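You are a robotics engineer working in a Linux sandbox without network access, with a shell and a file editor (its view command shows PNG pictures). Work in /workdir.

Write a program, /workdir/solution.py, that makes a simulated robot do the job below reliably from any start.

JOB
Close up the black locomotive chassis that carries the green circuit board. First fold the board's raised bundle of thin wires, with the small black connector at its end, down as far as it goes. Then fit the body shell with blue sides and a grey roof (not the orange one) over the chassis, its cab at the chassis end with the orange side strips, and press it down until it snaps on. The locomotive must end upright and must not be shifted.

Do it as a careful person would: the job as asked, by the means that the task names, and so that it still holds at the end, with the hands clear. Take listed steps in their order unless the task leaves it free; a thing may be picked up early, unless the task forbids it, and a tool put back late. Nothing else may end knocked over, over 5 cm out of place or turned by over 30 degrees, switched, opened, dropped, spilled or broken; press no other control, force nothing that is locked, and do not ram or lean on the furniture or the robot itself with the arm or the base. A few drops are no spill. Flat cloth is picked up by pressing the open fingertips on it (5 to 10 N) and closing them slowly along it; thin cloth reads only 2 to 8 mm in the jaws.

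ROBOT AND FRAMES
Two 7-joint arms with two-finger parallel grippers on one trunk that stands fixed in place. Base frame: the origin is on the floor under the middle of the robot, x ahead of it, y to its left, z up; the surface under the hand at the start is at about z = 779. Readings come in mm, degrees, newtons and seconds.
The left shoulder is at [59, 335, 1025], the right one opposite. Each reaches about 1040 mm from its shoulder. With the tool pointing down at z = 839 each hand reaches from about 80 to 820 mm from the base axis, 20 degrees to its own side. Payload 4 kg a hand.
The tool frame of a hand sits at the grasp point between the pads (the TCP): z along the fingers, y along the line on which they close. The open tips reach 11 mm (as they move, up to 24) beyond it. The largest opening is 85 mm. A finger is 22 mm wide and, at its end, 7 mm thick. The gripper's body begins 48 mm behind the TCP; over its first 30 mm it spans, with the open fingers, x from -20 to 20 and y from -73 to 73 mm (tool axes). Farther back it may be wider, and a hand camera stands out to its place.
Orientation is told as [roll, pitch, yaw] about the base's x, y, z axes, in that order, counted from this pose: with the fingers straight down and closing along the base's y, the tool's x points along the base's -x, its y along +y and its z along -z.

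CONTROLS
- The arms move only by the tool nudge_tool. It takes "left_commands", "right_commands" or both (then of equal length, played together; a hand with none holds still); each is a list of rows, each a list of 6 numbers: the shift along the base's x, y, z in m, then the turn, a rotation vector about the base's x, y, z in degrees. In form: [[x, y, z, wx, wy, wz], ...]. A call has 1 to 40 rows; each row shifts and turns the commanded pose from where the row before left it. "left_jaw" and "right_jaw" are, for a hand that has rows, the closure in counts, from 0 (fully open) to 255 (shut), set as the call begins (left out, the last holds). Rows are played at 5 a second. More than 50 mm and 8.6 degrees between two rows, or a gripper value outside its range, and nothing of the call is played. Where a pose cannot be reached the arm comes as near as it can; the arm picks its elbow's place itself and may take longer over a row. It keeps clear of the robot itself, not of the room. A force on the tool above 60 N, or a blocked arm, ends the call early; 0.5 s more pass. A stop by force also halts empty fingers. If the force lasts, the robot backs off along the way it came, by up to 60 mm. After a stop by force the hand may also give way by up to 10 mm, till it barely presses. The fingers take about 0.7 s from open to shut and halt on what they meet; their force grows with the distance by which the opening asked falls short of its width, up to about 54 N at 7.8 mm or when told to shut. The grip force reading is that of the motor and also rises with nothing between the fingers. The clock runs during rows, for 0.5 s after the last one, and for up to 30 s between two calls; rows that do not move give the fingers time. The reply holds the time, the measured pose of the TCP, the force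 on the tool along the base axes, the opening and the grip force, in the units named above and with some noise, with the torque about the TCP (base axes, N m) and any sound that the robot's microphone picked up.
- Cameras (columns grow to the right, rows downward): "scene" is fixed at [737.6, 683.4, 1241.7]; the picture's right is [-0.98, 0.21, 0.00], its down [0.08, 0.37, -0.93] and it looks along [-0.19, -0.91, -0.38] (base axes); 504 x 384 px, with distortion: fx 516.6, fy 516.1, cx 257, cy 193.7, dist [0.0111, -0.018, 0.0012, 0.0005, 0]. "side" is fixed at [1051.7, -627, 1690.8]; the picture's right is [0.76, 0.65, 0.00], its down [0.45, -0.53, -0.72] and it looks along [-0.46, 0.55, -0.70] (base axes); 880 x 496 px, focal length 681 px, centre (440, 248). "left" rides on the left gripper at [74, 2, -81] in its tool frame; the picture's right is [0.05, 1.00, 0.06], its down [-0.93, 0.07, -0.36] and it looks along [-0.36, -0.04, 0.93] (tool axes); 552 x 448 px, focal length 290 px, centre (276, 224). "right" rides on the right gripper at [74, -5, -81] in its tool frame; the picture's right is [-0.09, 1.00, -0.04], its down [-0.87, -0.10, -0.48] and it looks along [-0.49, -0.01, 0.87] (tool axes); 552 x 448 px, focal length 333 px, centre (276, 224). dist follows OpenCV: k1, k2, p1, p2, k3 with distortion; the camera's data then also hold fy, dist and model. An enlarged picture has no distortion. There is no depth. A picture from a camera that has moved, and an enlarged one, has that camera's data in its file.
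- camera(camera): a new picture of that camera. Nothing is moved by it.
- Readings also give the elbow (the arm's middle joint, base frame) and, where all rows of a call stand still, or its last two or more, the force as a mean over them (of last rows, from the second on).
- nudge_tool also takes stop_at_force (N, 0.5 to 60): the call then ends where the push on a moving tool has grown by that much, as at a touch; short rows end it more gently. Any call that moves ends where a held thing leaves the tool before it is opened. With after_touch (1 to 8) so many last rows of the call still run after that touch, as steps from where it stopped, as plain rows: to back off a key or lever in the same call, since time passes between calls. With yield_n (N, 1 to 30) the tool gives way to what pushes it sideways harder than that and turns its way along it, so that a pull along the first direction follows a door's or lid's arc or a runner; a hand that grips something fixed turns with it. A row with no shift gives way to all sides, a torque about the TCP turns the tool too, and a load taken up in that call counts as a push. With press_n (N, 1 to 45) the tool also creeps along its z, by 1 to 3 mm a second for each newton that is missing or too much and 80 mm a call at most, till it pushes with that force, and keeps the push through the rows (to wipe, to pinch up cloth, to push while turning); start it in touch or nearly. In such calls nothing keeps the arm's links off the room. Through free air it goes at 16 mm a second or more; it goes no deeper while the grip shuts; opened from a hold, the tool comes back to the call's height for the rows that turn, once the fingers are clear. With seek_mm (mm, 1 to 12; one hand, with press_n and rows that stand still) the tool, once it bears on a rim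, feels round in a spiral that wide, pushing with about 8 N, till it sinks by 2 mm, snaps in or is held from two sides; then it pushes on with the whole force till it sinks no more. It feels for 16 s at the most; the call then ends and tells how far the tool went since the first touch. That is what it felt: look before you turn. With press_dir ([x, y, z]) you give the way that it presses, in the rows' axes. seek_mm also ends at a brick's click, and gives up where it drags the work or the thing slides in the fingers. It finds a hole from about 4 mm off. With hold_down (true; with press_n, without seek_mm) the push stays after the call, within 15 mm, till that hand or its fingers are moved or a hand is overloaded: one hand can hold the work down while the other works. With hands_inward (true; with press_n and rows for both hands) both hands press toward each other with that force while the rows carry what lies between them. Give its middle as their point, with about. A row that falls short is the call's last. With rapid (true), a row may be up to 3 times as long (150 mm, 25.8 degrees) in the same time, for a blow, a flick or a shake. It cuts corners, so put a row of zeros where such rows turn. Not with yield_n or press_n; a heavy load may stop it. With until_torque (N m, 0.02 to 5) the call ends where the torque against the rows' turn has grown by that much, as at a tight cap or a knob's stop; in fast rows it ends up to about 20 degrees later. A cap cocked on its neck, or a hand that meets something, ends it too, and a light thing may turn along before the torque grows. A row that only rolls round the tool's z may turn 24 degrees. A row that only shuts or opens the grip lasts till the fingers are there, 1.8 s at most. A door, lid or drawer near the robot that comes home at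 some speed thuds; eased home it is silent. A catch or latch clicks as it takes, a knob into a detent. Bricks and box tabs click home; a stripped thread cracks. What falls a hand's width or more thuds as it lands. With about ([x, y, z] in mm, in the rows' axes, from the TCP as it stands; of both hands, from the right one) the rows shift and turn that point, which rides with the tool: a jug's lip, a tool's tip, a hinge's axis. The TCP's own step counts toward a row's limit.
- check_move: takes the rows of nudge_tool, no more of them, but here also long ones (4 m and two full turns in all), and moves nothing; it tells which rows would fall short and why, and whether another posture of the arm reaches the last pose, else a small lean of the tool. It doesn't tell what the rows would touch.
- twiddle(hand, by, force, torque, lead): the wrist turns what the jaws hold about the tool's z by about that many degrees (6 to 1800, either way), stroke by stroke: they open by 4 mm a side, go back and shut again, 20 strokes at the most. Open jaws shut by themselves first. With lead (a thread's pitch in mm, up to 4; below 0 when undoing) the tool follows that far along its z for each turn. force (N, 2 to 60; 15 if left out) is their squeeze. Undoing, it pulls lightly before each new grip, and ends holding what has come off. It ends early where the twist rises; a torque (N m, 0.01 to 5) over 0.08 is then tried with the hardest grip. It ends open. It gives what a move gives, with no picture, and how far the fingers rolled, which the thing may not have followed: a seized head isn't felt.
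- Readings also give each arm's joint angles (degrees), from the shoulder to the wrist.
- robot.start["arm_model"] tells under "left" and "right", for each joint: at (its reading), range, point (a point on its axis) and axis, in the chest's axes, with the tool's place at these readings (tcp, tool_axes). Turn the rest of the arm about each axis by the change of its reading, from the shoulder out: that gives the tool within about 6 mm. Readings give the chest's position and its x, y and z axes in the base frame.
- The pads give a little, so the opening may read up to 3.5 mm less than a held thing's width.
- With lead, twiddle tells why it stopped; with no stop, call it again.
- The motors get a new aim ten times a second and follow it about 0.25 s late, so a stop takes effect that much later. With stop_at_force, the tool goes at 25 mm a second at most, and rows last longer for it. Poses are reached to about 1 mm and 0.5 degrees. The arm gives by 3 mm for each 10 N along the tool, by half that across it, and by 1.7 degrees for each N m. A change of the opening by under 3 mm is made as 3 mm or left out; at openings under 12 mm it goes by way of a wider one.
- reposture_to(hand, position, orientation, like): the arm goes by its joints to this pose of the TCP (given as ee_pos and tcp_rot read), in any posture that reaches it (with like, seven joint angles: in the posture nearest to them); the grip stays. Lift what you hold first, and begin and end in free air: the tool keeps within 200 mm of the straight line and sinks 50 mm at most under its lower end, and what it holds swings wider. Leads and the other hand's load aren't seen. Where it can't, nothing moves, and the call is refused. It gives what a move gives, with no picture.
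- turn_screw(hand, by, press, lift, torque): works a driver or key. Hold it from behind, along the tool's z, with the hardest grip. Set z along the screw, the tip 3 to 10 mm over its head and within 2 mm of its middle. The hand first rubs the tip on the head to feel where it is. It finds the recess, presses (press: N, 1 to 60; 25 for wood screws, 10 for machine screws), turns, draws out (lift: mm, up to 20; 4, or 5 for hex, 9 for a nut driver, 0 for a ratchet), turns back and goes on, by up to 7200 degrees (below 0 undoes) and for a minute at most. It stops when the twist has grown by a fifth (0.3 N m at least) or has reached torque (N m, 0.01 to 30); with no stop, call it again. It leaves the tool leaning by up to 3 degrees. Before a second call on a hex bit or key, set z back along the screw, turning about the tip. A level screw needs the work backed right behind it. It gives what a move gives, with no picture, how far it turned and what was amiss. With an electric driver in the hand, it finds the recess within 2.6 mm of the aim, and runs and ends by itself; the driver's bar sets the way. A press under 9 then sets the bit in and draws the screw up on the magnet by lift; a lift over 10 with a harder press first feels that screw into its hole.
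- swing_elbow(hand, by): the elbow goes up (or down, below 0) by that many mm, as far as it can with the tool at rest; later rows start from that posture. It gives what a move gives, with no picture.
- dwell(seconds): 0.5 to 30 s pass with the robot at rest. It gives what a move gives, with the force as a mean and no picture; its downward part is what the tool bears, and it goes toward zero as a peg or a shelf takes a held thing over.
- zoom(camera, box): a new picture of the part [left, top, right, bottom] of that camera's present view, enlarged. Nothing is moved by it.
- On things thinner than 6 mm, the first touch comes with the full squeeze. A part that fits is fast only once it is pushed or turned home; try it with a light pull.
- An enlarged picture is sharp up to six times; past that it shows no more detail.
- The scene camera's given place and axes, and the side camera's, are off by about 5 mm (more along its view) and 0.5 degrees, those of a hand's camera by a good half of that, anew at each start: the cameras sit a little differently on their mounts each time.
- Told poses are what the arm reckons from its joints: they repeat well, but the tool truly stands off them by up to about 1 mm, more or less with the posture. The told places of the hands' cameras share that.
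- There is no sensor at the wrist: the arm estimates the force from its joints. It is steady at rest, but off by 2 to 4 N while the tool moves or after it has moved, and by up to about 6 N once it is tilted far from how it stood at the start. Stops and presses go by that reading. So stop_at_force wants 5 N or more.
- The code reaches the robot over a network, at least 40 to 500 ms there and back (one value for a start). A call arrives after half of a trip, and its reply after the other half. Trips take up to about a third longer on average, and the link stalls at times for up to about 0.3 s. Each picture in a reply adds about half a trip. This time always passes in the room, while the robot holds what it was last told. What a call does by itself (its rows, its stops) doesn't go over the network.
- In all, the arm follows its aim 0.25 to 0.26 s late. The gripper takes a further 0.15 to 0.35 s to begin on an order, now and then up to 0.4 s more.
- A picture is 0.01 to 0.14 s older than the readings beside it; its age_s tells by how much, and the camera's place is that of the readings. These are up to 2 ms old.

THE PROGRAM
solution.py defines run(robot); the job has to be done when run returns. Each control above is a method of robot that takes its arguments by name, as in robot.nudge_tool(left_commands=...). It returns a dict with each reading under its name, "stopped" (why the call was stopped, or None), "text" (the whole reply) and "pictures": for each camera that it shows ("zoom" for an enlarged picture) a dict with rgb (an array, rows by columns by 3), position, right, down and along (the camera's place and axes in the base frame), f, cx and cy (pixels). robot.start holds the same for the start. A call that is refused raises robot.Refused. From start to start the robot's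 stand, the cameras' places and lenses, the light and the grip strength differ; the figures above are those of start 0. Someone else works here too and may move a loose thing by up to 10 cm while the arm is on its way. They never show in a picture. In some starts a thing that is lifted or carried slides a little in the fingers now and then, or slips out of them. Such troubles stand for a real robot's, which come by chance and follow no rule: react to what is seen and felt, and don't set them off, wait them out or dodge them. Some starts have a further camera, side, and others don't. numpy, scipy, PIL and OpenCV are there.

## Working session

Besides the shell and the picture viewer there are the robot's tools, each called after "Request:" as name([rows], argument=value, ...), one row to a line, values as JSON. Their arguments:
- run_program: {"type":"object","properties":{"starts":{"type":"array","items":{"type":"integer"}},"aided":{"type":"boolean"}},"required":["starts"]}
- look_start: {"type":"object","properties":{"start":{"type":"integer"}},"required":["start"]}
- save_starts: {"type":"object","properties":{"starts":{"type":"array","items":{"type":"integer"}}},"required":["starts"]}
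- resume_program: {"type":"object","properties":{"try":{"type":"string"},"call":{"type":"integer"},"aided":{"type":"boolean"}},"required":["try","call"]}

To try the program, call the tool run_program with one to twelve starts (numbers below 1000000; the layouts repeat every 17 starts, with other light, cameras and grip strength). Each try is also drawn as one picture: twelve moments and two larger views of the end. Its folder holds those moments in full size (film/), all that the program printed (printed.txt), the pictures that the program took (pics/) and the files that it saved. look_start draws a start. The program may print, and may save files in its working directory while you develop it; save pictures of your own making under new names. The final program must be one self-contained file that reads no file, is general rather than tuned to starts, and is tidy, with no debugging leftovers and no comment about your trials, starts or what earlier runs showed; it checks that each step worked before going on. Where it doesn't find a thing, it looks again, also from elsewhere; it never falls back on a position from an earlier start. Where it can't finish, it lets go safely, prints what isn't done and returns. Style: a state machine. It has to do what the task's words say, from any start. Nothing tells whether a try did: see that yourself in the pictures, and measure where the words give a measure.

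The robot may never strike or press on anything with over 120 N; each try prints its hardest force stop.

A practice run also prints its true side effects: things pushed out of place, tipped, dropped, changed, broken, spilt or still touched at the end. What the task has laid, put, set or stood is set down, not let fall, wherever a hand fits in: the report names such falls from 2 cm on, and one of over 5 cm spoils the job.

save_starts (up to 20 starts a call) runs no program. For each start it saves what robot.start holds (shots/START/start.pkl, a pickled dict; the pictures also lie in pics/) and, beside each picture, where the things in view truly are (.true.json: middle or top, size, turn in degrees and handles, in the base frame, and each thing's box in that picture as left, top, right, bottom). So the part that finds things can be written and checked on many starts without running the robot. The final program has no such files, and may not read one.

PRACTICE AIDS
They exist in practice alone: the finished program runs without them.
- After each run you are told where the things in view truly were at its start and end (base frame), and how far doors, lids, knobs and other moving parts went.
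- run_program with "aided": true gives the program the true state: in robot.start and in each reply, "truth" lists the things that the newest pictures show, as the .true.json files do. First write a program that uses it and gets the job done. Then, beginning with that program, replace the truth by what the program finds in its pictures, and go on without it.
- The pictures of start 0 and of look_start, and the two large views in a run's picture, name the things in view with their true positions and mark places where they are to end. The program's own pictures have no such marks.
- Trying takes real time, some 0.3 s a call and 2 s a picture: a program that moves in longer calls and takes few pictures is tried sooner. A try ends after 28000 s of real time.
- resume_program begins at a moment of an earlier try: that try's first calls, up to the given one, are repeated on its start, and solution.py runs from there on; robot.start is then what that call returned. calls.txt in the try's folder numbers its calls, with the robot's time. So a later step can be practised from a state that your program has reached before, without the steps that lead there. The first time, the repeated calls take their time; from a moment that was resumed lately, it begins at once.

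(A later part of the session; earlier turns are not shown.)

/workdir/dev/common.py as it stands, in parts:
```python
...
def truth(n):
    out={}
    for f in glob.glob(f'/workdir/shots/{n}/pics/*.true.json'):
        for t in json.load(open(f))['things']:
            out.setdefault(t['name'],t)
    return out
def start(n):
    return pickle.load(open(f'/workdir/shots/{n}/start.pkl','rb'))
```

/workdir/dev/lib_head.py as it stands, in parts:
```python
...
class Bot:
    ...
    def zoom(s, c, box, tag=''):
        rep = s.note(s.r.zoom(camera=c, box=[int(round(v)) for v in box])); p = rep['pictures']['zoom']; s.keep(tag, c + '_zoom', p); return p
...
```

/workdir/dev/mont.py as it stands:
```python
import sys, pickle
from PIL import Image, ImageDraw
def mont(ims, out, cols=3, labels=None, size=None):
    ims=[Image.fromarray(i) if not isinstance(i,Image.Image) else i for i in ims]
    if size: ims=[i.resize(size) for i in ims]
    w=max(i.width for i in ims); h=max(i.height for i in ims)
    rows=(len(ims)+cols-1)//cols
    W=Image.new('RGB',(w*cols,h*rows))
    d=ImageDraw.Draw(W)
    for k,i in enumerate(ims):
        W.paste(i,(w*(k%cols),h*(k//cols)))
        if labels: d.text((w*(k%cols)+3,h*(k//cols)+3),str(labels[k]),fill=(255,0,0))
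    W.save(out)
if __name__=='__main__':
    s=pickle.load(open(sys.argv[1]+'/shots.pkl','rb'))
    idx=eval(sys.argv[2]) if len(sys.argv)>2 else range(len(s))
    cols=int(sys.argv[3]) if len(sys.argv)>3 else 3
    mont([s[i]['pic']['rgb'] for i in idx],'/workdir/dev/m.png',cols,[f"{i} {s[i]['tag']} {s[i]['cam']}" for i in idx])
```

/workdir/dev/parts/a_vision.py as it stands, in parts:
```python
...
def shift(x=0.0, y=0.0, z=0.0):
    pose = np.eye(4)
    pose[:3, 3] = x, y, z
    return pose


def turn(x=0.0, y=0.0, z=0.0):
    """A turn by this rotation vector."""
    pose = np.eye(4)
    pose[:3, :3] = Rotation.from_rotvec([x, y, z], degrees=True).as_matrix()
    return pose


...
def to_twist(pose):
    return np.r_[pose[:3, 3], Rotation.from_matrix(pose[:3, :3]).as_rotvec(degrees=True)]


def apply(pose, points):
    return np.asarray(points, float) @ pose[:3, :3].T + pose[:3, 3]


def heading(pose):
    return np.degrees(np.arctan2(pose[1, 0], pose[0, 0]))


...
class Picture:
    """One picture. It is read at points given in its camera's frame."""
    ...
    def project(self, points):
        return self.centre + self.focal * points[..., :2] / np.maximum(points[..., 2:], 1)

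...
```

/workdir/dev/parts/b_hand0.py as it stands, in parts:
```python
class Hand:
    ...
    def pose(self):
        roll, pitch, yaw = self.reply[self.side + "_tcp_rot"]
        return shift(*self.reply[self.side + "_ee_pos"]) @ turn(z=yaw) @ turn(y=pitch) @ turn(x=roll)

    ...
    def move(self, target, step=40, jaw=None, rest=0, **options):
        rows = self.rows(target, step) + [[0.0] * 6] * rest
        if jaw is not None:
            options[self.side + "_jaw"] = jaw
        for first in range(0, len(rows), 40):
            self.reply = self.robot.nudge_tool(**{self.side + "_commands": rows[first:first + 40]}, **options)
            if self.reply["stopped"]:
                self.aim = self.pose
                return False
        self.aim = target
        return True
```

```bash
cd /workdir; cut -c1-330 runs/009_start1/printed.txt
```

```text
arrive [ 0.2 -1.0  0.5  0.2  0.2 -0.1]
time: 7.7
left_ee_pos: [700.2, 49.0, 940.5]
left_tcp_rot: [0.2, 34.8, 103.0]
left_force: [1.4, 1.5, 3.8]
left_moment: [0.02, 0.25, 0.08]
left_width: 85.3
left_finger_force: 0.0
left_joint angles: [1.4, 50.4, -19.8, 60.9, -19.4, 56.3, 73.7]
left_elbow: [382.9, 328.1, 1294.0]
right_ee_pos: [329.9, -419.7, 1100.6]
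right_tcp_rot: [0.0, 0.0, 0.0]
right_force: [-0.3, -0.7, 1.2]
right_moment: [0.04, -0.16, 0.13]
right_width: 85.3
right_finger_force: 0.1
right_joint angles: [-96.1, 25.8, -108.9, 98.7, 24.3, 90.2, 165.4]
right_elbow: [27.1, -504.9, 1405.8]
left joints allow a turn about the tool's z of: [140.0, -270.0]
chest position: [-0.0, -0.1, 1024.7]
chest axes: [[1.0, 0.0, 0.0001], [0.0, 1.0, 0.0], [-0.0001, 0.0, 1.0]]
['stopped', 'text', 'time', 'left_ee_pos', 'left_tcp_rot', 'left_force', 'left_moment', 'left_width', 'left_finger_force', 'left_joint angles', 'left_elbow', 'right_ee_pos', 'right_tcp_rot', 'right_force', 'right_moment', 'right_width', 'right_finger_force', 'right_joint angles', 'right_elbow', "left joints allow a turn about th
still [ 0.1 -0.6  0.4  0.2 -0.0 -0.1]
still [ 0.1 -0.7  0.4  0.2 -0.0 -0.1]
still [ 0.0 -0.7  0.3  0.2 -0.0 -0.1]
still [ 0.0 -0.7  0.4  0.2 -0.0 -0.1]
still [ 0.1 -0.7  0.4  0.2 -0.0 -0.1]
still [ 0.1 -0.7  0.4  0.2 -0.0 -0.1]
dwell [ 0.1 -0.7  0.4  0.2 -0.0 -0.1]
dwell [ 0.0 -0.7  0.3  0.2 -0.0 -0.1]
dwell [ 0.1 -0.6  0.4  0.2 -0.0 -0.1]
dwell [ 0.0 -0.7  0.4  0.2 -0.0 -0.1]
1row [-0.1 -0.4 -0.2  0.3 -0.0 -0.1] [ 0.2 -0.6  0.8  0.1 -0.1 -0.1] [ 0.1 -0.7  0.5  0.2 -0.0 -0.1]
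1row [ 0.5 -0.9  0.3  0.2 -0.0 -0.1] [ 0.0 -0.4  0.4  0.1 -0.1 -0.1] [ 0.2 -0.3  0.4  0.2 -0.0 -0.1]
1row [ 0.0 -0.8  0.9  0.2 -0.0 -0.0] [-0.2 -0.5  0.7  0.1 -0.1 -0.0] [ 0.1 -0.4  0.7  0.1 -0.1 -0.0]
4mm [ 1.1 -0.2  0.9  0.1 -0.1 -0.0] [-0.3 -0.9 -0.2  0.1  0.0 -0.1] [-0.2  0.3  0.0  0.1  0.1 -0.1]
4mm [ 0.1 -0.6  0.7  0.1 -0.1 -0.0] [-0.1 -0.5  0.3  0.1  0.0 -0.1] [ 0.0 -0.2 -0.5  0.1  0.0  0.0]
4mm [ 0.1 -0.5  0.7  0.1 -0.1 -0.0] [ 0.1 -0.3  0.2  0.1  0.0 -0.1] [ 0.0 -0.5  0.3  0.1  0.0 -0.1]
guard [ 0.0 -0.3  0.5  0.1 -0.1 -0.0] [ 0.1 -0.2  0.1  0.1 -0.1 -0.0] [ 0.0 -0.5  0.3  0.1  0.0 -0.1]
guard [ 0.0 -0.1  0.4  0.1 -0.1 -0.0] [-0.1 -0.3  0.3  0.1  0.0 -0.1] [-0.4 -0.4  0.2  0.1  0.0 -0.1]
guard [ 0.1 -0.1  1.1  0.1 -0.1 -0.0] [ 0.5 -0.4  0.0  0.1  0.0 -0.1] [ 0.1 -0.5  0.2  0.1  0.0 -0.1]
rest2 [ 0.4 -1.0  0.3  0.1 -0.1 -0.0] [ 0.1 -0.8 -0.2  0.1  0.0 -0.1] [-0.3 -0.9  0.1  0.1  0.0 -0.1]
rest2 [-0.1 -0.4  0.7  0.1 -0.1 -0.0] [-0.1 -0.6  0.2  0.1  0.0 -0.1] [-0.3 -0.9  0.7  0.1  0.0 -0.1]
rest2 [ 0.2 -0.7  0.4  0.1 -0.1 -0.0] [ 0.0 -0.8  0.8  0.1  0.0 -0.1] [-0.1 -0.7  0.2  0.1  0.0 -0.1]
dx 0.3 [ 0.5 -0.8  0.1  0.1 -0.1 -0.0]
dx 0.6 [-0.1 -0.8  0.6  0.1  0.0 -0.1]
dx 0.9 [-0.2 -0.6  0.6  0.1 -0.1 -0.0]
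dx 1.2 [ 0.1 -0.7  0.5  0.1  0.0 -0.1]
dx 0.9 [ 0.5 -0.6 -0.1  0.1  0.0 -0.1]
dx 0.6 [ 0.3 -0.6 -0.1  0.1 -0.1 -0.0]
dx 0.3 [ 0.3 -0.7  0.1  0.1 -0.1 -0.0]
dx 0 [ 0.8 -0.8 -0.1  0.1 -0.1 -0.0]
dyaw 0.15 [ 0.4 -0.9 -0.3  0.1  0.0 -0.2]
dyaw 0.3 [ 0.3 -0.6  0.3  0.1  0.0  0.2]
dyaw 0.45 [ 0.8 -0.5  0.4  0.1  0.0  0.0]
dyaw 0.6 [ 0.3 -0.4  0.6  0.1  0.0 -0.2]
dyaw 0.45 [ 0.3 -0.2  0.6  0.1  0.0  0.0]
dyaw 0.3 [ 0.4 -0.4  0.1  0.1  0.0  0.2]
dyaw 0.15 [ 0.2 -1.3  0.6  0.1  0.0  0.2]
dyaw 0 [ 0.3 -1.1  0.5  0.1 -0.1 -0.0]
dyaw with pitch 0.15 [ 0.3 -0.2  0.2 -0.0  0.1  0.2] [ 0.0 -0.8 -0.1 -0.0 -0.0  0.1]
dyaw with pitch 0.3 [ 0.2 -0.7  0.3  0.1 -0.1  0.1] [-0.2 -0.6 -0.2  0.1 -0.1  0.1]
dyaw with pitch 0.45 [-0.3 -0.6  0.1  0.1 -0.1 -0.1] [-0.1 -0.6 -0.1  0.1 -0.1 -0.1]
dyaw with pitch 0.6 [ 0.2 -0.3  0.1 -0.3  0.0 -0.2] [ 0.0 -0.6 -0.1 -0.3  0.0 -0.2]
dyaw with pitch 0.45 [-0.2 -0.9 -0.1 -0.0  0.1 -0.0] [ 0.0 -1.0  0.0 -0.0  0.1  0.1]
dyaw with pitch 0.3 [-0.2 -0.4  0.4 -0.0  0.1  0.2] [-0.1 -0.7 -0.5 -0.0  0.2  0.2]
dyaw with pitch 0.15 [ 0.5 -0.7  0.0 -0.1  0.1  0.1] [ 0.1 -0.5  0.2 -0.1  0.1  0.1]
dyaw with pitch 0 [ 0.3 -0.7  0.2 -0.1  0.1  0.2] [-0.1 -0.8 -0.3 -0.1  0.1  0.2]
{'stopped': None, 'text': 'left hand would fall short: row 1 (row 1: joint 4 at its end (1 is at the shoulder); short by 189.0 mm and 0.0 degrees; no clear posture reaches the last pose from here)', 'left hand would fall short': 'row 1 (row 1: joint 4 at its end (1 is at the shoulder); short by 189.0 mm and 0.0 degrees; no clear
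{'stopped': None, 'text': 'every row is in reach', 'every row is in reach': '', 'truth': [{'name': 'wire harness', 'centre': [643.0, 89.0, 845.0], 'handles': [[642.0, 97.0, 849.0]], 'moves': 'turns', 'axis': [0.98, 0.18, 0.0], 'pivot': [645.0, 80.0, 842.0], 'now': -40.0, 'shut_open': [-100.0, 0.0]}, {'name': 'locomotive chassis'
```

```bash
cd /workdir/dev; cat > parts/z_log.py <<'E'


# ---- development logger
import pickle as _pickle
_MODEL = {('locomotive chassis','centre'):(0,0,0),('front truck','centre'):(69.6,0,-12.73),('front truck','pivot'):(66.83,0,-9.73),
 ('sound decoder','centre'):(2.81,0,19.93),('motor flywheel','centre'):(5.1,0,4.57),('motor flywheel','pivot'):(1.05,0,4.57),('wire harness','pivot'):(41.58,-2.0,27.56),
 ('rear coupler','pivot'):(-98.65,0,-12.17),('rear coupler','centre'):(-106.7,0,-12.17),('rear truck','pivot'):(-61.5,0,-9.7),('rear truck','centre'):(-64.05,0,-13.1)}
def true_chassis(truth):
    a = np.array([v for (k, f), v in _MODEL.items() if k in truth], float); w = np.array([truth[k][f] for (k, f) in _MODEL if k in truth], float)
    yaw0 = truth['locomotive chassis']['yaw'] + 180
    da, dw = a - a.mean(0), w - w.mean(0)
    yaw = np.degrees(np.arctan2((da[:, 0] * dw[:, 1] - da[:, 1] * dw[:, 0]).sum(), (da[:, :2] * dw[:, :2]).sum()))
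    w1 = (da[:, :2] ** 2).sum() / 57.3 ** 2
    yaw = (yaw * w1 + yaw0) / (w1 + 1)
    return shift(*(w.mean(0) - apply(turn(z=yaw), a.mean(0)))) @ turn(z=yaw) @ shift(1.5, 0, -2.4)
def true_shell(truth):
    s = truth['blue spare shell']
    return shift(*s['centre']) @ turn(z=s['yaw'] + 180) @ shift(z=-17.8)
class Log:
    def __init__(self, robot):
        self._r = robot; self.start = robot.start; self.Refused = robot.Refused
        self.truth = {}; self.shots = []; self.tag = ''; self.last = {}; self.notes = []; self._note(robot.start)
    def _note(self, rep):
        for t in rep.get('truth', []) if isinstance(rep.get('truth', []), list) else rep['truth'].get('things', []): self.truth[t['name']] = t
        if 'left_ee_pos' in rep: self.last = {k: v for k, v in rep.items() if k not in ('pictures', 'truth', 'text')}
    def __getattr__(self, name):
        def call(**kw):
            rep = getattr(self._r, name)(**kw); self._note(rep)
            for l in rep['text'].splitlines():
                if name in ('nudge_tool', 'dwell', 'reposture_to') and not l.startswith(('left_', 'right_', 'time', 'chest', 'left joints', 'right joints')): print('   !!', l[:150])
            for k, p in rep.get('pictures', {}).items():
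                self.shots.append(dict(tag=self.tag, cam=k, pic=p, truth=dict(self.truth), read=dict(self.last), box=kw.get('box')))
            return rep
        return call
    def save(self): _pickle.dump(self.shots, open('shots.pkl', 'wb')); _pickle.dump(self.notes, open('notes.pkl', 'wb'))
E
cat > parts/collect1.py <<'E'

def run(robot):
    np.set_printoptions(precision=1, suppress=True, linewidth=200, floatmode='fixed', sign=' ')
    r = Log(robot)
    try: work(r)
    finally: r.save()
def work(r):
    Hand(r,'right').move(shift(330,-420,1100))
    h=Hand(r,'left'); wide=Picture(r.start['pictures']['left']); mount=inv(h.pose)@wide.camera
    def station(T, eye, R): return T@shift(*eye)@R@shift(*-mount[:3,3])
    def shoot(tag, T, spots, full=True):
        r.tag=tag; h.reply=r.dwell(seconds=0.5)
        if full: r.camera(camera='left')
        for *p,rad in spots:
            q=apply(inv(h.pose@mount)@T,p); w=np.clip(2*rad*wide.focal/q[2],448/6,448)*wide.size/448
            c=np.clip(wide.project(q),w/2,wide.size-w/2); r.zoom(camera='left',box=[int(round(v)) for v in (*(c-w/2),*(c+w/2))])
    C=true_chassis(r.truth); I=np.eye(4)
    h.move(station(I,(420,70,1160),turn(y=-12)))
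    shoot('survey',C,[(0,0,0,120)]); shoot('pads',h.pose,[(-11,46,10,24),(-11,-46,10,24)],False)
    side=turn(z=-90)@turn(y=-30); three=[(x,10,8,42) for x in (-66,0,66)]
    h.move(station(C,(0,150,118),side)); shoot('side',C,three)
    h.move(station(C@turn(x=-15)@turn(y=35),(0,150,125),side)); shoot('side2',C,three)
    def tip(x,z): return C@shift(x,-2,z)@side@shift(4,0,24)
    def ang(): return r.truth['wire harness']['now'], r.truth['harness socket']['now']
    look=station(C,(55,118,122),side)
    h.move(look,jaw=255,rest=3); shoot('h0',C,[(55,5,20,40)],False)
    for z in (26,23.5,21):
        h.move(tip(58,52)); ok=h.move(tip(58,z),step=5,stop_at_force=6); f=h.force; at=apply(inv(C)@h.pose,(-4,0,-24))
        h.move(tip(58,52)); h.move(look); shoot('h',C,[(55,5,20,40)],False); print('fold',z,ok,at,f,ang())
        if ang()[0]<-97: break
    h.move(station(C,(0,230,300),turn(z=-90)@turn(y=15)),jaw=0); shoot('ssurvey',C,[])
    S=true_shell(r.truth)
    def reach(T): return norm(apply(T,(0,0,310))-[59,335,1025])
    lean=next((l for l in (25,35,45) if reach(C@shift(z=75)@turn(y=l))<705 and reach(C@shift(z=30)@turn(y=l))<705),50)
    print('lean',lean)
    h.move(station(S,(-20,45,205),turn(y=25))); shoot('shell',S,[(-50,0,25,55),(50,0,25,55)])
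    S2=true_shell(r.truth); print('moved',to_twist(inv(S)@S2)); S=S2
    G=shift(z=32)@turn(y=lean)
    h.move(S@shift(z=55)@G,jaw=110); shoot('pregrip',S,[(-52,0,34,45)])
    S2=true_shell(r.truth); print('moved',to_twist(inv(S)@S2)); S=S2
    h.move(S@shift(z=55)@G); print(h.move(S@G,step=10,stop_at_force=8)); h.move(h.aim,jaw=205,rest=5); print('w',h.opening)
    shoot('grip',S,[(-52,0,34,40)],False)
    h.move(S@shift(z=85)@G,step=20); hand=[(-66,0,34,27),(-32,0,34,22)]
    shoot('lift',h.pose@inv(G),hand); print('inhand',to_twist(G@inv(h.pose)@true_shell(r.truth)),r.truth['blue spare shell']['tilt'],h.opening)
    h.move(C@shift(0,65,45)@G,step=20); shoot('beside',C,three); shoot('inhand',h.pose@inv(G),hand,False)
    print('inhand',to_twist(G@inv(h.pose)@true_shell(r.truth)),r.truth['blue spare shell']['tilt'],h.opening)
    if h.opening<18: return
    dx=to_twist(G@inv(h.pose)@true_shell(r.truth))[0]; G=shift(-dx,0,0)@G
    h.move(C@shift(0,0,45)@G,step=20)
    for dy in (0,0,0.8,-0.8,1.6,-1.6):
        T=C@shift(0,dy,0)@G; bias=np.zeros(6)
        for k in range(4):
            A=shift(*bias[:3])@T; A[:3,:3]=(turn(*bias[3:])@T)[:3,:3]
            h.move(shift(z=42)@A@turn(1.3,1.3,1.3)); h.move(shift(z=34)@A,rest=1)
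            e=np.r_[h.pose[:3,3]-T[:3,3]-[0,0,34],to_twist(h.pose@inv(T))[3:]]; print('  err',e)
            if abs(e[0])<0.3 and abs(e[5])<0.15: break
            bias-=0.7*e
        f0=h.force; ok=h.move(shift(z=-4)@A,step=5,stop_at_force=6); at=to_twist(inv(C)@h.pose@inv(G)); print('down',dy,ok,at,h.force-f0)
        if at[2]<3: break
        h.move(shift(z=34)@A,step=5)
    else: return
    h.move(shift(z=-8)@A,step=3,stop_at_force=15); print('pressed',to_twist(inv(C)@h.pose@inv(G)),h.force-f0)
    h.move(A); shoot('seated',h.pose@inv(G),hand); print('eased',to_twist(inv(C)@h.pose@inv(G)),h.force-f0)
    h.move(h.aim,jaw=130,rest=5); h.move(shift(z=50)@A,step=20)
    h.move(C@shift(0,65,45)@G,jaw=0); shoot('after_top',C,[(x,10,15,46) for x in (-66,0,66)])
    h.move(station(C,(0,145,122),side)); shoot('after_side',C,[(x,10,15,46) for x in (-66,0,66)])
    print('end',to_twist(inv(C)@true_shell(r.truth)),to_twist(inv(C)@true_chassis(r.truth)),ang())
E
cat parts/a_vision.py parts/b_hand0.py parts/z_log.py parts/collect1.py > ../solution.py
```

```text
(no output)
```

Request:
run_program(starts=[6,7,2], aided=true)

```text
start 6: the program ran to its end; ended at 58 s after 66 calls; force stops 0; side effects: spare shell tipped; picture: runs/010_start6/film.png
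truly, at the start (base frame, mm): wire harness middle [807.0, 66.0, 850.0], turned to -40.0 degrees (shut -100.0, open 0.0); locomotive chassis middle [821.0, 17.0, 820.0], turned -71.0 degrees; blue spare shell middle [626.0, -77.0, 798.0], turned -56.0 degrees; throttle speed knob middle [711.0, 562.0, 835.0], turned to 0.0 degrees (shut 0.0, open 270.0); front truck middle [799.0, 83.0, 807.0], turned to -0.0 degrees (shut 0.0, open 4.0)
truly, at the end (base frame, mm): locomotive chassis middle [821.0, 17.0, 820.0], turned -71.0 degrees; orange motor lead middle [814.0, 11.0, 839.0], turned to 0.0 degrees (shut 0.0, open 40.0); sound decoder middle [820.0, 20.0, 840.0], turned -71.0 degrees; motor flywheel middle [820.0, 22.0, 824.0], turned to 0.0 degrees (shut 0.0, open 360.0); steel probe middle [771.0, -51.0, 783.0], turned -82.0 degrees; five-pin plug middle [838.0, 72.0, 838.0], turned -54.0 degrees; rear truck leading wheelset middle [836.0, -27.0, 801.0], turned to 0.0 degrees (shut 0.0, open 360.0); rear truck swivel middle [841.0, -42.0, 811.0], turned to 0.0 degrees (shut 0.0, open 9.0); front truck swivel middle [800.0, 80.0, 811.0], turned to 0.0 degrees (shut 0.0, open 9.0); front truck middle [799.0, 83.0, 807.0], turned to -0.0 degrees (shut 0.0, open 4.0); rear truck middle [842.0, -44.0, 807.0], turned to 0.0 degrees (shut 0.0, open 4.0); roller stand middle [836.0, -27.0, 789.0], turned -71.0 degrees; roller stand middle [805.0, 66.0, 789.0], turned -71.0 degrees; rear lamp lead middle [870.0, 63.0, 843.0]; speaker lead middle [875.0, 62.0, 844.0]; headlight lead middle [862.0, 85.0, 848.0]
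truly, parts that move: wire harness turns from -100 (shut) to 0 (open) degrees: -40 at the start, -97.5 to -40 on the way, -97.5 at the end; throttle speed knob turns from 0 (shut) to 270 (open) degrees: 0 at the start, 0 to 0 on the way, 0 at the end; front truck turns from 0 (shut) to 4 (open) degrees: -0 at the start, -0 to -0 on the way, -0 at the end; motor flywheel turns from 0 (shut) to 360 (open) degrees: 0 at the start, 0 to 0 on the way, 0 at the end; rear truck turns from 0 (shut) to 4 (open) degrees: 0 at the start, 0 to 0 on the way, 0 at the end; harness socket turns from -25 (shut) to 90 (open) degrees: -25 at the start, -25.2 to -25 on the way, -25.2 at the end; orange motor lead turns from 0 (shut) to 40 (open) degrees: 0 at the start, 0 to 0 on the way, 0 at the end; front truck swivel turns from 0 (shut) to 9 (open) degrees: -0 at the start, -0 to -0 on the way, 0 at the end
fold 26 True [57.6 -2.6 26.0] [ 1.5  1.1 -1.6] (-89.9, -25.2)
fold 23.5 True [57.3 -2.3 22.9] [ 1.4 -0.5 -1.5] (-97.5, -25.2)
   !! left hand out of reach, approached as far as the arm can: row 3 (row 3: joint 4 at its end (1 is at the shoulder); short by 11.0 mm and 3.0 degrees)
lean 50
moved [-10.0  -0.5   2.0   0.0   0.0   2.0]
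moved [-4.3  4.3 -5.0  0.0  0.0 14.0]
   !! stopped in row 2 (left hand): the force on the tool changed by as much as was asked; the commanded pose now lies on the row's line, as far along as th
False
w 17.3
inhand [ -0.4   0.7 -84.8   0.1   0.2   0.1] 90 17.3
inhand [-44.2 150.1 -84.5   0.1  -0.0  31.4] 90 17.3

start 7: the program ran to its end; ended at 152 s after 112 calls; force stops 0; side effects: none; picture: runs/010_start7/film.png
truly, at the start (base frame, mm): wire harness middle [605.0, 82.0, 857.0], turned to -40.0 degrees (shut -100.0, open 0.0); locomotive chassis middle [614.0, 32.0, 826.0], turned -77.0 degrees; rear coupler middle [638.0, -72.0, 814.0], turned to 0.0 degrees (shut 0.0, open 18.0); blue spare shell middle [424.0, -44.0, 804.0], turned -85.0 degrees; rear truck swivel middle [628.0, -28.0, 817.0], turned to -0.0 degrees (shut 0.0, open 9.0); rear truck middle [628.0, -30.0, 813.0], turned to 0.0 degrees (shut 0.0, open 4.0); harness socket middle [603.0, 95.0, 863.0], turned to -25.0 degrees (shut -25.0, open 90.0); roller stand middle [631.0, -43.0, 795.0], turned -77.0 degrees; sound decoder middle [614.0, 35.0, 846.0], turned -77.0 degrees; roller stand middle [624.0, -12.0, 795.0], turned -77.0 degrees; motor flywheel middle [613.0, 37.0, 830.0], turned to 0.0 degrees (shut 0.0, open 360.0); steel probe middle [541.0, 76.0, 789.0], turned -72.0 degrees; boxed speaker middle [696.0, 14.0, 844.0], turned -79.0 degrees; front truck swivel middle [600.0, 98.0, 817.0], turned to -0.0 degrees (shut 0.0, open 9.0); front truck middle [599.0, 100.0, 813.0], turned to -0.0 degrees (shut 0.0, open 4.0); five-pin plug middle [637.0, 85.0, 844.0], turned -60.0 degrees
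truly, at the end (base frame, mm): wire harness middle [605.0, 81.0, 847.0], turned to -96.5 degrees (shut -100.0, open 0.0); locomotive chassis middle [614.0, 32.0, 826.0], turned -77.0 degrees; sound decoder middle [614.0, 35.0, 846.0], turned -77.0 degrees; blue spare shell middle [614.0, 34.0, 843.0], turned -77.0 degrees; motor flywheel middle [613.0, 37.0, 830.0], turned to -0.0 degrees (shut 0.0, open 360.0); harness socket middle [603.0, 93.0, 840.0], turned to -32.9 degrees (shut -25.0, open 90.0); five-pin plug middle [639.0, 86.0, 843.0], turned -61.0 degrees; rear truck swivel middle [628.0, -28.0, 817.0], turned to -0.2 degrees (shut 0.0, open 9.0); front truck trailing wheelset middle [603.0, 83.0, 807.0], turned to -0.0 degrees (shut 0.0, open 360.0); rear lamp lead middle [670.0, 74.0, 849.0]; rear truck middle [628.0, -30.0, 813.0], turned to -0.0 degrees (shut 0.0, open 4.0); front truck middle [599.0, 100.0, 813.0], turned to 0.0 degrees (shut 0.0, open 4.0); speaker lead middle [676.0, 72.0, 850.0]; headlight lead middle [664.0, 96.0, 854.0]; second stand right roller middle [604.0, 79.0, 800.0], turned to -0.4 degrees (shut 0.0, open 360.0); second stand left roller middle [602.0, 86.0, 800.0], turned to -0.5 degrees (shut 0.0, open 360.0)
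truly, parts that move: wire harness turns from -100 (shut) to 0 (open) degrees: -40 at the start, -96.5 to -40 on the way, -96.5 at the end; rear coupler turns from 0 (shut) to 18 (open) degrees: 0 at the start, 0 to 0 on the way, 0 at the end; rear truck swivel turns from 0 (shut) to 9 (open) degrees: -0 at the start, -0.4 to 0.1 on the way, -0.2 at the end; rear truck turns from 0 (shut) to 4 (open) degrees: 0 at the start, -0.1 to 0 on the way, -0 at the end; harness socket turns from -25 (shut) to 90 (open) degrees: -25 at the start, -33.6 to -25 on the way, -32.9 at the end; motor flywheel turns from 0 (shut) to 360 (open) degrees: 0 at the start, 0 to 0 on the way, -0 at the end; front truck swivel turns from 0 (shut) to 9 (open) degrees: -0 at the start, -0.5 to -0 on the way, -0.3 at the end; front truck turns from 0 (shut) to 4 (open) degrees: -0 at the start, -0 to -0 on the way, 0 at the end
fold 26 True [58.3 -1.9 26.1] [ 2.0 -2.7 -0.2] (-83.3, -27.6)
fold 23.5 True [57.9 -2.3 23.2] [ 0.0 -1.2 -0.3] (-93.7, -33.3)
fold 21 True [57.9 -2.6 22.1] [ 0.3 -0.1  3.9] (-96.5, -32.9)
lean 25
moved [ 0.0  0.0  0.0  0.0  0.0  0.0]
moved [ 0.0  0.0  0.0  0.0  0.0  0.0]
True
w 23.1
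inhand [-0.4  0.1  0.9 -0.3 -0.1  0.0] 1 23.1
inhand [-0.4 -0.2  0.4 -0.0 -0.2  0.1] 1 22.8
  err [ 0.6  0.3  0.5 -0.2 -0.0  0.2]
  err [ 0.5 -0.6 -0.6 -0.0  0.2 -0.3]
  err [ 0.5  0.0  0.2  0.2  0.1 -0.0]
  err [-0.7  0.3  0.4 -0.3 -0.2  0.3]
   !! stopped in row 8 (left hand): the force on the tool changed by as much as was asked; the commanded pose now lies on the row's line, as far along as th
down 0 False [ 0.3  0.4  4.6 -0.2 -0.0  0.3] [-1.8  1.0 -0.6]
  err [ 0.6 -0.1  0.2 -0.0  0.0 -0.2]
  err [ 0.2  0.4 -0.5  0.1 -0.1 -0.3]
  err [-0.6 -0.3  0.5 -0.4 -0.0  0.3]
  err [ 0.2  0.6 -0.4  0.0 -0.1 -0.2]
   !! stopped in row 8 (left hand): the force on the tool changed by as much as was asked; the commanded pose now lies on the row's line, as far along as th
down 0 False [-0.3 -0.1  0.4 -0.0  0.0 -0.1] [ 1.4  2.3  1.1]
pressed [-0.7 -0.5  0.1 -0.0  0.0  0.2] [-0.5  2.8 11.3]
eased [ 0.4  0.3  0.5  0.1 -0.2  0.3] [ 2.6  1.1  3.0]
end [ 0.3 -0.1  1.8  0.0  0.0  0.3] [ 0.1  0.1  0.0  0.0  0.0  0.1] (-96.5, -32.9)

start 2: the program ran to its end; ended at 101 s after 98 calls; force stops 0; side effects: none; picture: runs/010_start2/film.png
truly, at the start (base frame, mm): wire harness middle [634.0, 87.0, 852.0], turned to -40.0 degrees (shut -100.0, open 0.0); locomotive chassis middle [645.0, 38.0, 821.0], turned -75.0 degrees; blue spare shell middle [462.0, -35.0, 799.0], turned -80.0 degrees; harness socket middle [631.0, 100.0, 858.0], turned to -25.0 degrees (shut -25.0, open 90.0); front truck middle [627.0, 105.0, 809.0], turned to -0.0 degrees (shut 0.0, open 4.0); track cleaning block middle [630.0, 381.0, 792.0], turned -93.0 degrees; five-pin plug middle [666.0, 92.0, 840.0], turned -58.0 degrees; sound decoder middle [645.0, 40.0, 841.0], turned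 -75.0 degrees; roller stand middle [624.0, 117.0, 791.0], turned -75.0 degrees; steel probe middle [563.0, 40.0, 784.0], turned -53.0 degrees; rear truck swivel middle [662.0, -22.0, 812.0], turned to -0.0 degrees (shut 0.0, open 9.0); motor flywheel middle [644.0, 42.0, 826.0], turned to 0.0 degrees (shut 0.0, open 360.0); rear truck middle [662.0, -24.0, 808.0], turned to 0.0 degrees (shut 0.0, open 4.0); red track feeder middle [544.0, 482.0, 791.0]; roller stand middle [632.0, 87.0, 791.0], turned -75.0 degrees; locomotive shell middle [705.0, 85.0, 846.0], turned -76.0 degrees
truly, at the end (base frame, mm): wire harness middle [634.0, 87.0, 843.0], turned to -96.7 degrees (shut -100.0, open 0.0); locomotive chassis middle [645.0, 39.0, 821.0], turned -75.0 degrees; sound decoder middle [645.0, 42.0, 841.0], turned -75.0 degrees; blue spare shell middle [645.0, 40.0, 838.0], turned -74.0 degrees; motor flywheel middle [644.0, 44.0, 826.0], turned to -2.5 degrees (shut 0.0, open 360.0); harness socket middle [632.0, 99.0, 835.0], turned to -32.4 degrees (shut -25.0, open 90.0); five-pin plug middle [668.0, 92.0, 839.0], turned -58.0 degrees; rear lamp lead middle [699.0, 81.0, 844.0]; speaker lead middle [705.0, 80.0, 846.0]; headlight lead middle [692.0, 103.0, 849.0]; front truck trailing wheelset middle [632.0, 88.0, 803.0], turned to -0.2 degrees (shut 0.0, open 360.0); rear truck swivel middle [662.0, -21.0, 812.0], turned to -0.3 degrees (shut 0.0, open 9.0); front truck middle [627.0, 106.0, 809.0], turned to -0.0 degrees (shut 0.0, open 4.0); locomotive shell middle [708.0, 86.0, 846.0], turned -75.0 degrees; rear truck middle [662.0, -23.0, 808.0], turned to 0.0 degrees (shut 0.0, open 4.0); second stand right roller middle [632.0, 85.0, 795.0], turned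 to -0.3 degrees (shut 0.0, open 360.0)
truly, parts that move: wire harness turns from -100 (shut) to 0 (open) degrees: -40 at the start, -97.7 to -40 on the way, -96.7 at the end; harness socket turns from -25 (shut) to 90 (open) degrees: -25 at the start, -32.4 to -25 on the way, -32.4 at the end; front truck turns from 0 (shut) to 4 (open) degrees: -0 at the start, -0.1 to -0 on the way, -0 at the end; rear truck swivel turns from 0 (shut) to 9 (open) degrees: -0 at the start, -0.3 to -0 on the way, -0.3 at the end; motor flywheel turns from 0 (shut) to 360 (open) degrees: 0 at the start, -2.5 to 0 on the way, -2.5 at the end; rear truck turns from 0 (shut) to 4 (open) degrees: 0 at the start, 0 to 0 on the way, 0 at the end; orange motor lead turns from 0 (shut) to 40 (open) degrees: 0 at the start, 0 to 0 on the way, -0 at the end; front truck swivel turns from 0 (shut) to 9 (open) degrees: -0 at the start, -0 to -0 on the way, 0 at the end
fold 26 True [58.7 -1.9 26.4] [ 1.1 -0.2 -0.7] (-85.6, -27.9)
fold 23.5 True [58.5 -2.3 23.9] [ 0.5  0.5 -0.1] (-93.7, -31.4)
fold 21 True [58.0 -1.4 21.7] [ 0.2  0.3 -0.4] (-96.7, -32.4)
lean 25
moved [ 0.0  0.0  0.0  0.0  0.0  0.0]
moved [ 0.0  0.0  0.0  0.0  0.0  0.0]
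True
w 22.8
inhand [-0.4  0.1  1.0 -0.0  0.1 -0.1] 0 22.8
inhand [-1.4 -0.4  0.1 -0.2  0.3 -0.1] 0 22.8
  err [-0.5  0.3 -0.3 -0.1  0.1 -0.1]
  err [ 0.1 -0.5  0.2  0.2  0.1 -0.1]
   !! stopped in row 8 (left hand): the force on the tool changed by as much as was asked; the commanded pose now lies on the row's line, as far along as th
down 0 False [-0.8  0.0  0.4 -0.0 -0.1 -0.1] [ 0.7  1.2  1.3]
pressed [-1.0 -0.3  0.2 -0.0  0.0 -0.1] [-2.5  1.4 12.0]
eased [-0.4 -0.3  0.4 -0.0 -0.1 -0.1] [ 1.0 -0.5  1.6]
end [ 1.0 -0.2  1.2  0.0  0.0  0.8] [ 1.2 -0.2 -0.2  0.0  0.0  0.1] (-96.7, -32.4)
```

```bash
cd /workdir; ls runs/010_start6 runs/010_start6/film; cut -c1-150 runs/010_start6/calls.txt | sed -n 30,52p; python3 - <<E
import pickle
s=pickle.load(open('runs/010_start6/shots.pkl','rb'))
for i,x in enumerate(s):
    t=x['truth']['blue spare shell']; print(i,x['tag'],x['cam'],x['read']['time'],x['read']['left_ee_pos'],t['centre'],t['yaw'],t['tilt'])
E
```

```text
runs/010_start6:
calls.txt
film
film.png
notes.pkl
pics
printed.txt
shots.pkl
solution.py

runs/010_start6/film:
00_0s.png
01_6s.png
02_11s.png
03_16s.png
04_22s.png
05_27s.png
06_34s.png
07_40s.png
08_45s.png
09_51s.png
10_56s.png
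11_58s.png
30 27.3 s nudge_tool
31 29.1 s nudge_tool
32 30.1 s nudge_tool
33 30.9 s nudge_tool
34 32.0 s dwell
35 32.1 s zoom
36 33.8 s nudge_tool
37 34.9 s dwell
38 35.0 s camera
39 38.6 s nudge_tool
40 39.7 s dwell
41 39.8 s camera
42 40.0 s zoom
43 40.1 s zoom
44 41.6 s nudge_tool
45 42.7 s dwell
46 42.8 s camera
47 43.0 s zoom
48 44.0 s nudge_tool
49 45.2 s nudge_tool
50 47.6 s nudge_tool
51 48.7 s dwell
52 48.8 s zoom
0 survey left 6.9 [515.9, 73.9, 1091.4] [626.0, -77.0, 798.0] -56.0 0
1 survey zoom 6.9 [515.9, 73.9, 1091.4] [626.0, -77.0, 798.0] -56.0 0
2 pads zoom 8.3 [515.9, 74.0, 1091.3] [626.0, -77.0, 798.0] -56.0 0
3 pads zoom 8.3 [515.9, 74.0, 1091.3] [626.0, -77.0, 798.0] -56.0 0
4 side left 12.1 [784.3, 10.1, 900.1] [626.0, -77.0, 798.0] -56.0 0
5 side zoom 12.1 [784.3, 10.1, 900.1] [626.0, -77.0, 798.0] -56.0 0
6 side zoom 12.1 [784.3, 10.1, 900.1] [626.0, -77.0, 798.0] -56.0 0
7 side zoom 12.1 [784.3, 10.1, 900.1] [626.0, -77.0, 798.0] -56.0 0
8 side2 left 16.1 [751.9, 52.0, 876.6] [626.0, -77.0, 798.0] -56.0 0
9 side2 zoom 16.1 [751.9, 52.0, 876.6] [626.0, -77.0, 798.0] -56.0 0
10 side2 zoom 16.1 [751.9, 52.0, 876.6] [626.0, -77.0, 798.0] -56.0 0
11 side2 zoom 16.1 [751.9, 52.0, 876.6] [626.0, -77.0, 798.0] -56.0 0
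12 h0 zoom 20.6 [796.8, 71.5, 903.7] [626.0, -77.0, 798.0] -56.0 0
13 h zoom 26.4 [796.3, 71.9, 904.0] [626.0, -77.0, 798.0] -56.0 0
14 h zoom 32.0 [796.3, 71.8, 904.2] [626.0, -77.0, 798.0] -56.0 0
15 ssurvey left 34.9 [731.9, 25.2, 952.0] [626.0, -77.0, 798.0] -56.0 0
16 shell left 39.7 [655.7, -31.5, 818.5] [632.0, -85.0, 800.0] -54.0 12
17 shell zoom 39.7 [655.7, -31.5, 818.5] [632.0, -85.0, 800.0] -54.0 12
18 shell zoom 39.7 [655.7, -31.5, 818.5] [632.0, -85.0, 800.0] -54.0 12
19 pregrip left 42.7 [709.7, -25.9, 807.9] [631.0, -91.0, 795.0] -40.0 90
20 pregrip zoom 42.7 [709.7, -25.9, 807.9] [631.0, -91.0, 795.0] -40.0 90
21 grip zoom 48.7 [708.1, -33.3, 806.6] [631.0, -91.0, 795.0] -40.0 90
22 lift left 52.5 [631.4, -90.6, 894.0] [631.0, -91.0, 795.0] -40.0 90
23 lift zoom 52.5 [631.4, -90.6, 894.0] [631.0, -91.0, 795.0] -40.0 90
24 lift zoom 52.5 [631.4, -90.6, 894.0] [631.0, -91.0, 795.0] -40.0 90
25 beside left 56.2 [759.0, -1.4, 894.1] [631.0, -91.0, 795.0] -40.0 90
26 beside zoom 56.2 [759.0, -1.4, 894.1] [631.0, -91.0, 795.0] -40.0 90
27 beside zoom 56.2 [759.0, -1.4, 894.1] [631.0, -91.0, 795.0] -40.0 90
28 beside zoom 56.2 [759.0, -1.4, 894.1] [631.0, -91.0, 795.0] -40.0 90
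29 inhand zoom 58.0 [759.0, -1.4, 894.0] [631.0, -91.0, 795.0] -40.0 90
30 inhand zoom 58.0 [759.0, -1.4, 894.0] [631.0, -91.0, 795.0] -40.0 90
```

View /workdir/runs/010_start6/film.png

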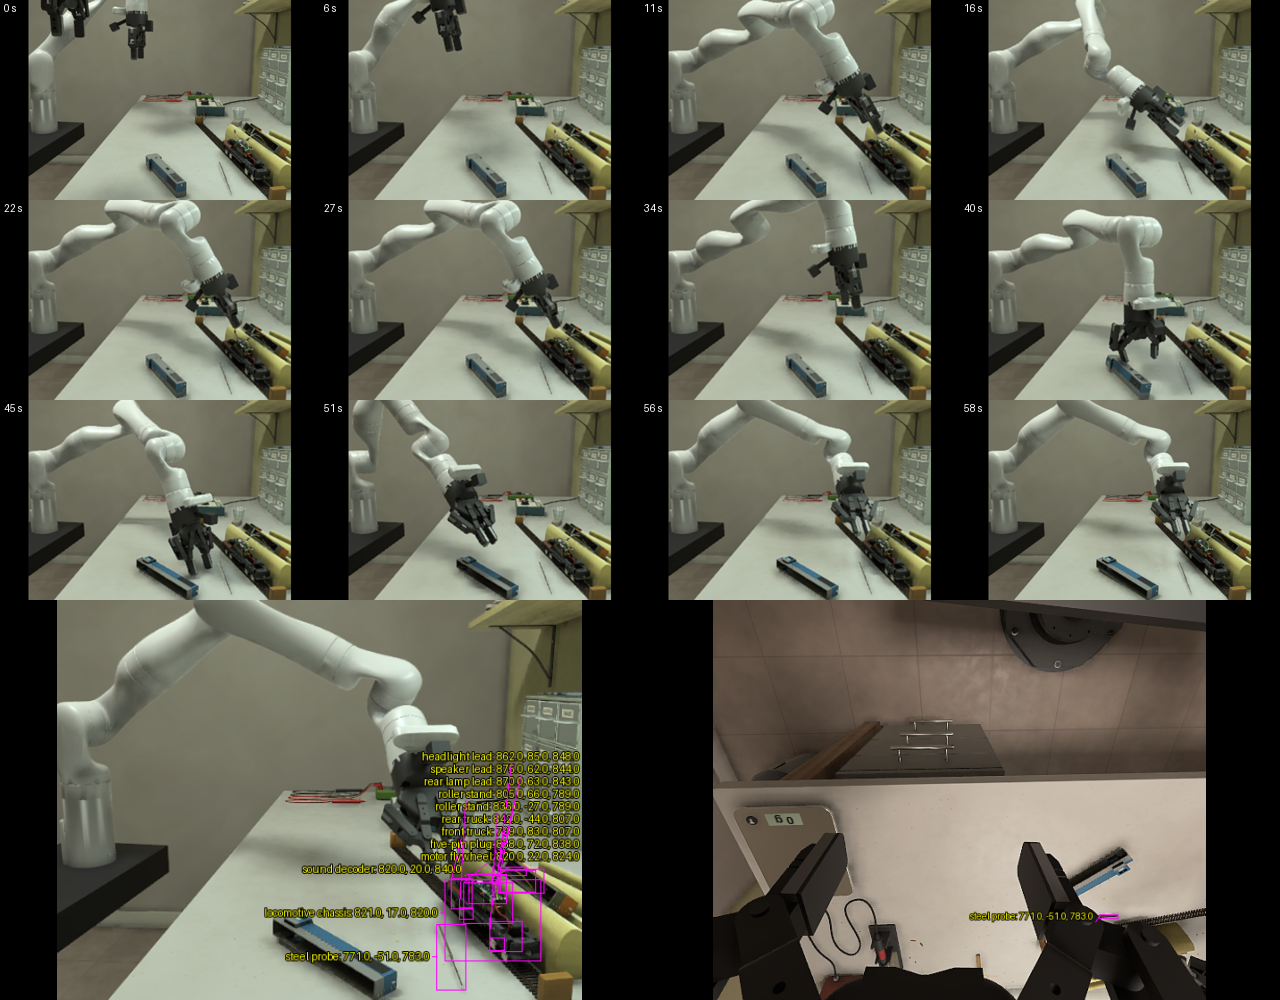

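```bash
cd /workdir; tail -24 runs/010_start7/calls.txt | tr '\n' ';'; cd dev; sed -i 's/if self.reply\["stopped"\]:/if self.reply["stopped"] or "out of reach" in self.reply["text"]:/' parts/b_hand0.py
cat parts/a_vision.py parts/b_hand0.py parts/z_log.py - > ../solution.py <<'E'

def run(robot):
    np.set_printoptions(precision=1, suppress=True, linewidth=200, floatmode='fixed', sign=' ')
    r=Log(robot); h=Hand(r,'left'); P0=h.pose; C=shift(*P0[:3,3])@turn(z=heading(P0)); f0=h.force
    t=P0[:3,2]; d=np.array([0,0,1])+t[2]*t; d/=d[2]
    for k in range(1,10):
        h.move(shift(*(-2*k*d))@P0,rest=2)
        f=C[:3,:3].T@(h.force-f0)
        print(k,apply(inv(C),h.pose[:3,3]),f,h.reply['left_tcp_rot'],r.truth['blue spare shell']['centre'],r.truth['locomotive chassis']['centre'],{k:v for k,v in h.reply.items() if 'heard' in k})
        if f[2]>42 or 'heard' in h.reply['text']: break
    h.move(P0,step=3,rest=2); print(apply(inv(C),h.pose[:3,3]),C[:3,:3].T@(h.force-f0),r.truth['blue spare shell'],r.truth['locomotive chassis'])
E
```

```text
89 121.8 s nudge_tool;90 123.0 s nudge_tool;91 124.4 s nudge_tool;92 127.2 s nudge_tool;93 128.8 s nudge_tool;94 130.0 s nudge_tool;95 131.5 s dwell;96 132.0 s camera;97 132.7 s zoom;98 133.4 s zoom;99 136.4 s nudge_tool;100 138.0 s nudge_tool;101 140.0 s nudge_tool;102 141.4 s dwell;103 141.9 s camera;104 142.6 s zoom;105 143.3 s zoom;106 144.0 s zoom;107 147.8 s nudge_tool;108 149.3 s dwell;109 149.8 s camera;110 150.5 s zoom;111 151.1 s zoom;112 151.9 s zoom;
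```

Request:
resume_program(try="010_start7", call=95, aided=true)

```text
start 7: the program ran to its end; ended at 145 s after 8 calls; force stops 0; side effects: spare shell is still touched; picture: runs/011_start7/film.png
truly, at the start (base frame, mm): wire harness middle [605.0, 82.0, 857.0], turned to -40.0 degrees (shut -100.0, open 0.0); locomotive chassis middle [614.0, 32.0, 826.0], turned -77.0 degrees; rear coupler middle [638.0, -72.0, 814.0], turned to 0.0 degrees (shut 0.0, open 18.0); blue spare shell middle [424.0, -44.0, 804.0], turned -85.0 degrees; rear truck swivel middle [628.0, -28.0, 817.0], turned to -0.0 degrees (shut 0.0, open 9.0); rear truck middle [628.0, -30.0, 813.0], turned to 0.0 degrees (shut 0.0, open 4.0); harness socket middle [603.0, 95.0, 863.0], turned to -25.0 degrees (shut -25.0, open 90.0); roller stand middle [631.0, -43.0, 795.0], turned -77.0 degrees; sound decoder middle [614.0, 35.0, 846.0], turned -77.0 degrees; roller stand middle [624.0, -12.0, 795.0], turned -77.0 degrees; motor flywheel middle [613.0, 37.0, 830.0], turned to 0.0 degrees (shut 0.0, open 360.0); steel probe middle [541.0, 76.0, 789.0], turned -72.0 degrees; boxed speaker middle [696.0, 14.0, 844.0], turned -79.0 degrees; front truck swivel middle [600.0, 98.0, 817.0], turned to -0.0 degrees (shut 0.0, open 9.0); front truck middle [599.0, 100.0, 813.0], turned to -0.0 degrees (shut 0.0, open 4.0); five-pin plug middle [637.0, 85.0, 844.0], turned -60.0 degrees
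truly, at the end (base frame, mm): wire harness middle [605.0, 81.0, 848.0], turned to -96.6 degrees (shut -100.0, open 0.0); locomotive chassis middle [614.0, 33.0, 826.0], turned -77.0 degrees; sound decoder middle [613.0, 36.0, 846.0], turned -77.0 degrees; blue spare shell middle [614.0, 34.0, 842.0], turned -77.0 degrees; motor flywheel middle [613.0, 38.0, 831.0], turned to -2.2 degrees (shut 0.0, open 360.0); five-pin plug middle [637.0, 85.0, 844.0], turned -60.0 degrees; harness socket middle [603.0, 93.0, 840.0], turned to -32.9 degrees (shut -25.0, open 90.0); rear lamp lead middle [667.0, 73.0, 849.0]; speaker lead middle [673.0, 72.0, 851.0]; rear truck swivel middle [627.0, -27.0, 817.0], turned to -0.1 degrees (shut 0.0, open 9.0); rear truck middle [628.0, -30.0, 813.0], turned to -0.4 degrees (shut 0.0, open 4.0); roller stand middle [624.0, -12.0, 795.0], turned -77.0 degrees; locomotive shell middle [676.0, 77.0, 850.0], turned -79.0 degrees; roller stand middle [603.0, 83.0, 795.0], turned -77.0 degrees; front truck middle [599.0, 101.0, 813.0], turned to 0.1 degrees (shut 0.0, open 4.0); wedge foam cradle middle [665.0, 75.0, 812.0]
truly, parts that move: wire harness turns from -100 (shut) to 0 (open) degrees: -40 at the start, -96.6 to -40 on the way, -96.6 at the end; rear coupler turns from 0 (shut) to 18 (open) degrees: 0 at the start, 0 to 0 on the way, 0 at the end; rear truck swivel turns from 0 (shut) to 9 (open) degrees: -0 at the start, -0.4 to 0.1 on the way, -0.1 at the end; rear truck turns from 0 (shut) to 4 (open) degrees: 0 at the start, -0.4 to 0.1 on the way, -0.4 at the end; harness socket turns from -25 (shut) to 90 (open) degrees: -25 at the start, -33.6 to -25 on the way, -32.9 at the end; motor flywheel turns from 0 (shut) to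 360 (open) degrees: 0 at the start, -2.2 to 9.5 on the way, -2.2 at the end; front truck swivel turns from 0 (shut) to 9 (open) degrees: -0 at the start, -0.5 to -0 on the way, -0.1 at the end; front truck turns from 0 (shut) to 4 (open) degrees: -0 at the start, -0.1 to 0.1 on the way, 0.1 at the end
1 [-0.1 -0.2 -0.2] [ 1.3  1.0  3.1] [0.1, 24.9, 103.1] [614.0, 34.0, 842.0] [614.0, 32.0, 826.0] {}
2 [-0.5 -0.3 -0.3] [ 1.4  1.3  4.3] [0.1, 24.9, 103.1] [614.0, 33.0, 842.0] [614.0, 32.0, 826.0] {}
3 [-0.9 -0.5 -0.3] [ 2.5  2.4  7.3] [0.1, 24.9, 103.1] [614.0, 33.0, 842.0] [614.0, 32.0, 826.0] {}
4 [-1.4 -0.7 -0.4] [  4.3   2.6  10.4] [0.1, 24.9, 103.0] [614.0, 32.0, 842.0] [615.0, 32.0, 826.0] {}
5 [-1.7 -0.8 -0.6] [  5.1   3.5  13.2] [0.1, 24.8, 103.0] [615.0, 32.0, 842.0] [615.0, 32.0, 826.0] {}
6 [-1.9 -0.8 -0.9] [  4.3   2.8  15.6] [-0.3, 24.9, 102.8] [615.0, 32.0, 842.0] [615.0, 32.0, 826.0] {}
   !! heard: snap
7 [-1.6 -1.2 -1.5] [  6.5   4.3  18.1] [-0.1, 25.0, 102.9] [615.0, 32.0, 841.0] [615.0, 31.0, 826.0] {'heard': 'snap'}
[ 0.3 -0.2 -1.0] [-0.2  0.9 -3.8] {'name': 'blue spare shell', 'centre': [614.0, 34.0, 842.0], 'size': [184.0, 35.0, 36.0], 'yaw': -77.0, 'tilt': 0, 'foot_top_z': [824.0, 860.0]} {'name': 'locomotive chassis', 'centre': [614.0, 33.0, 826.0], 'size': [208.0, 36.0, 43.0], 'yaw': -77.0, 'tilt': 0, 'foot_top_z': [805.0, 848.0]}
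```

```bash
cd /workdir; python3 - <<E
import pickle,sys
sys.path.insert(0,'dev')
from mont import mont
S={n:pickle.load(open(f'runs/010_start{n}/shots.pkl','rb')) for n in (6,7,2)}
print([(i,x['tag']) for i,x in enumerate(S[7])])
L=[(6,0),(7,0),(6,2),(7,2),(2,3),(6,8),(6,14),(7,13),(7,15),(2,15),(7,16),(7,17),(7,20),(6,22),(7,26),(7,27),(7,28),(7,29),(7,30),(7,31)]
mont([S[n][i]['pic']['rgb'] for n,i in L],'dev/m.png',5,[f"{n} {i} {S[n][i]['tag']}" for n,i in L],size=(414,336))
E
```

```text
[(0, 'survey'), (1, 'survey'), (2, 'pads'), (3, 'pads'), (4, 'side'), (5, 'side'), (6, 'side'), (7, 'side'), (8, 'side2'), (9, 'side2'), (10, 'side2'), (11, 'side2'), (12, 'h0'), (13, 'h'), (14, 'h'), (15, 'h'), (16, 'ssurvey'), (17, 'shell'), (18, 'shell'), (19, 'shell'), (20, 'pregrip'), (21, 'pregrip'), (22, 'grip'), (23, 'lift'), (24, 'lift'), (25, 'lift'), (26, 'beside'), (27, 'beside'), (28, 'beside'), (29, 'beside'), (30, 'inhand'), (31, 'inhand'), (32, 'seated'), (33, 'seated'), (34, 'seated'), (35, 'after_top'), (36, 'after_top'), (37, 'after_top'), (38, 'after_top'), (39, 'after_side'), (40, 'after_side'), (41, 'after_side'), (42, 'after_side')]
```

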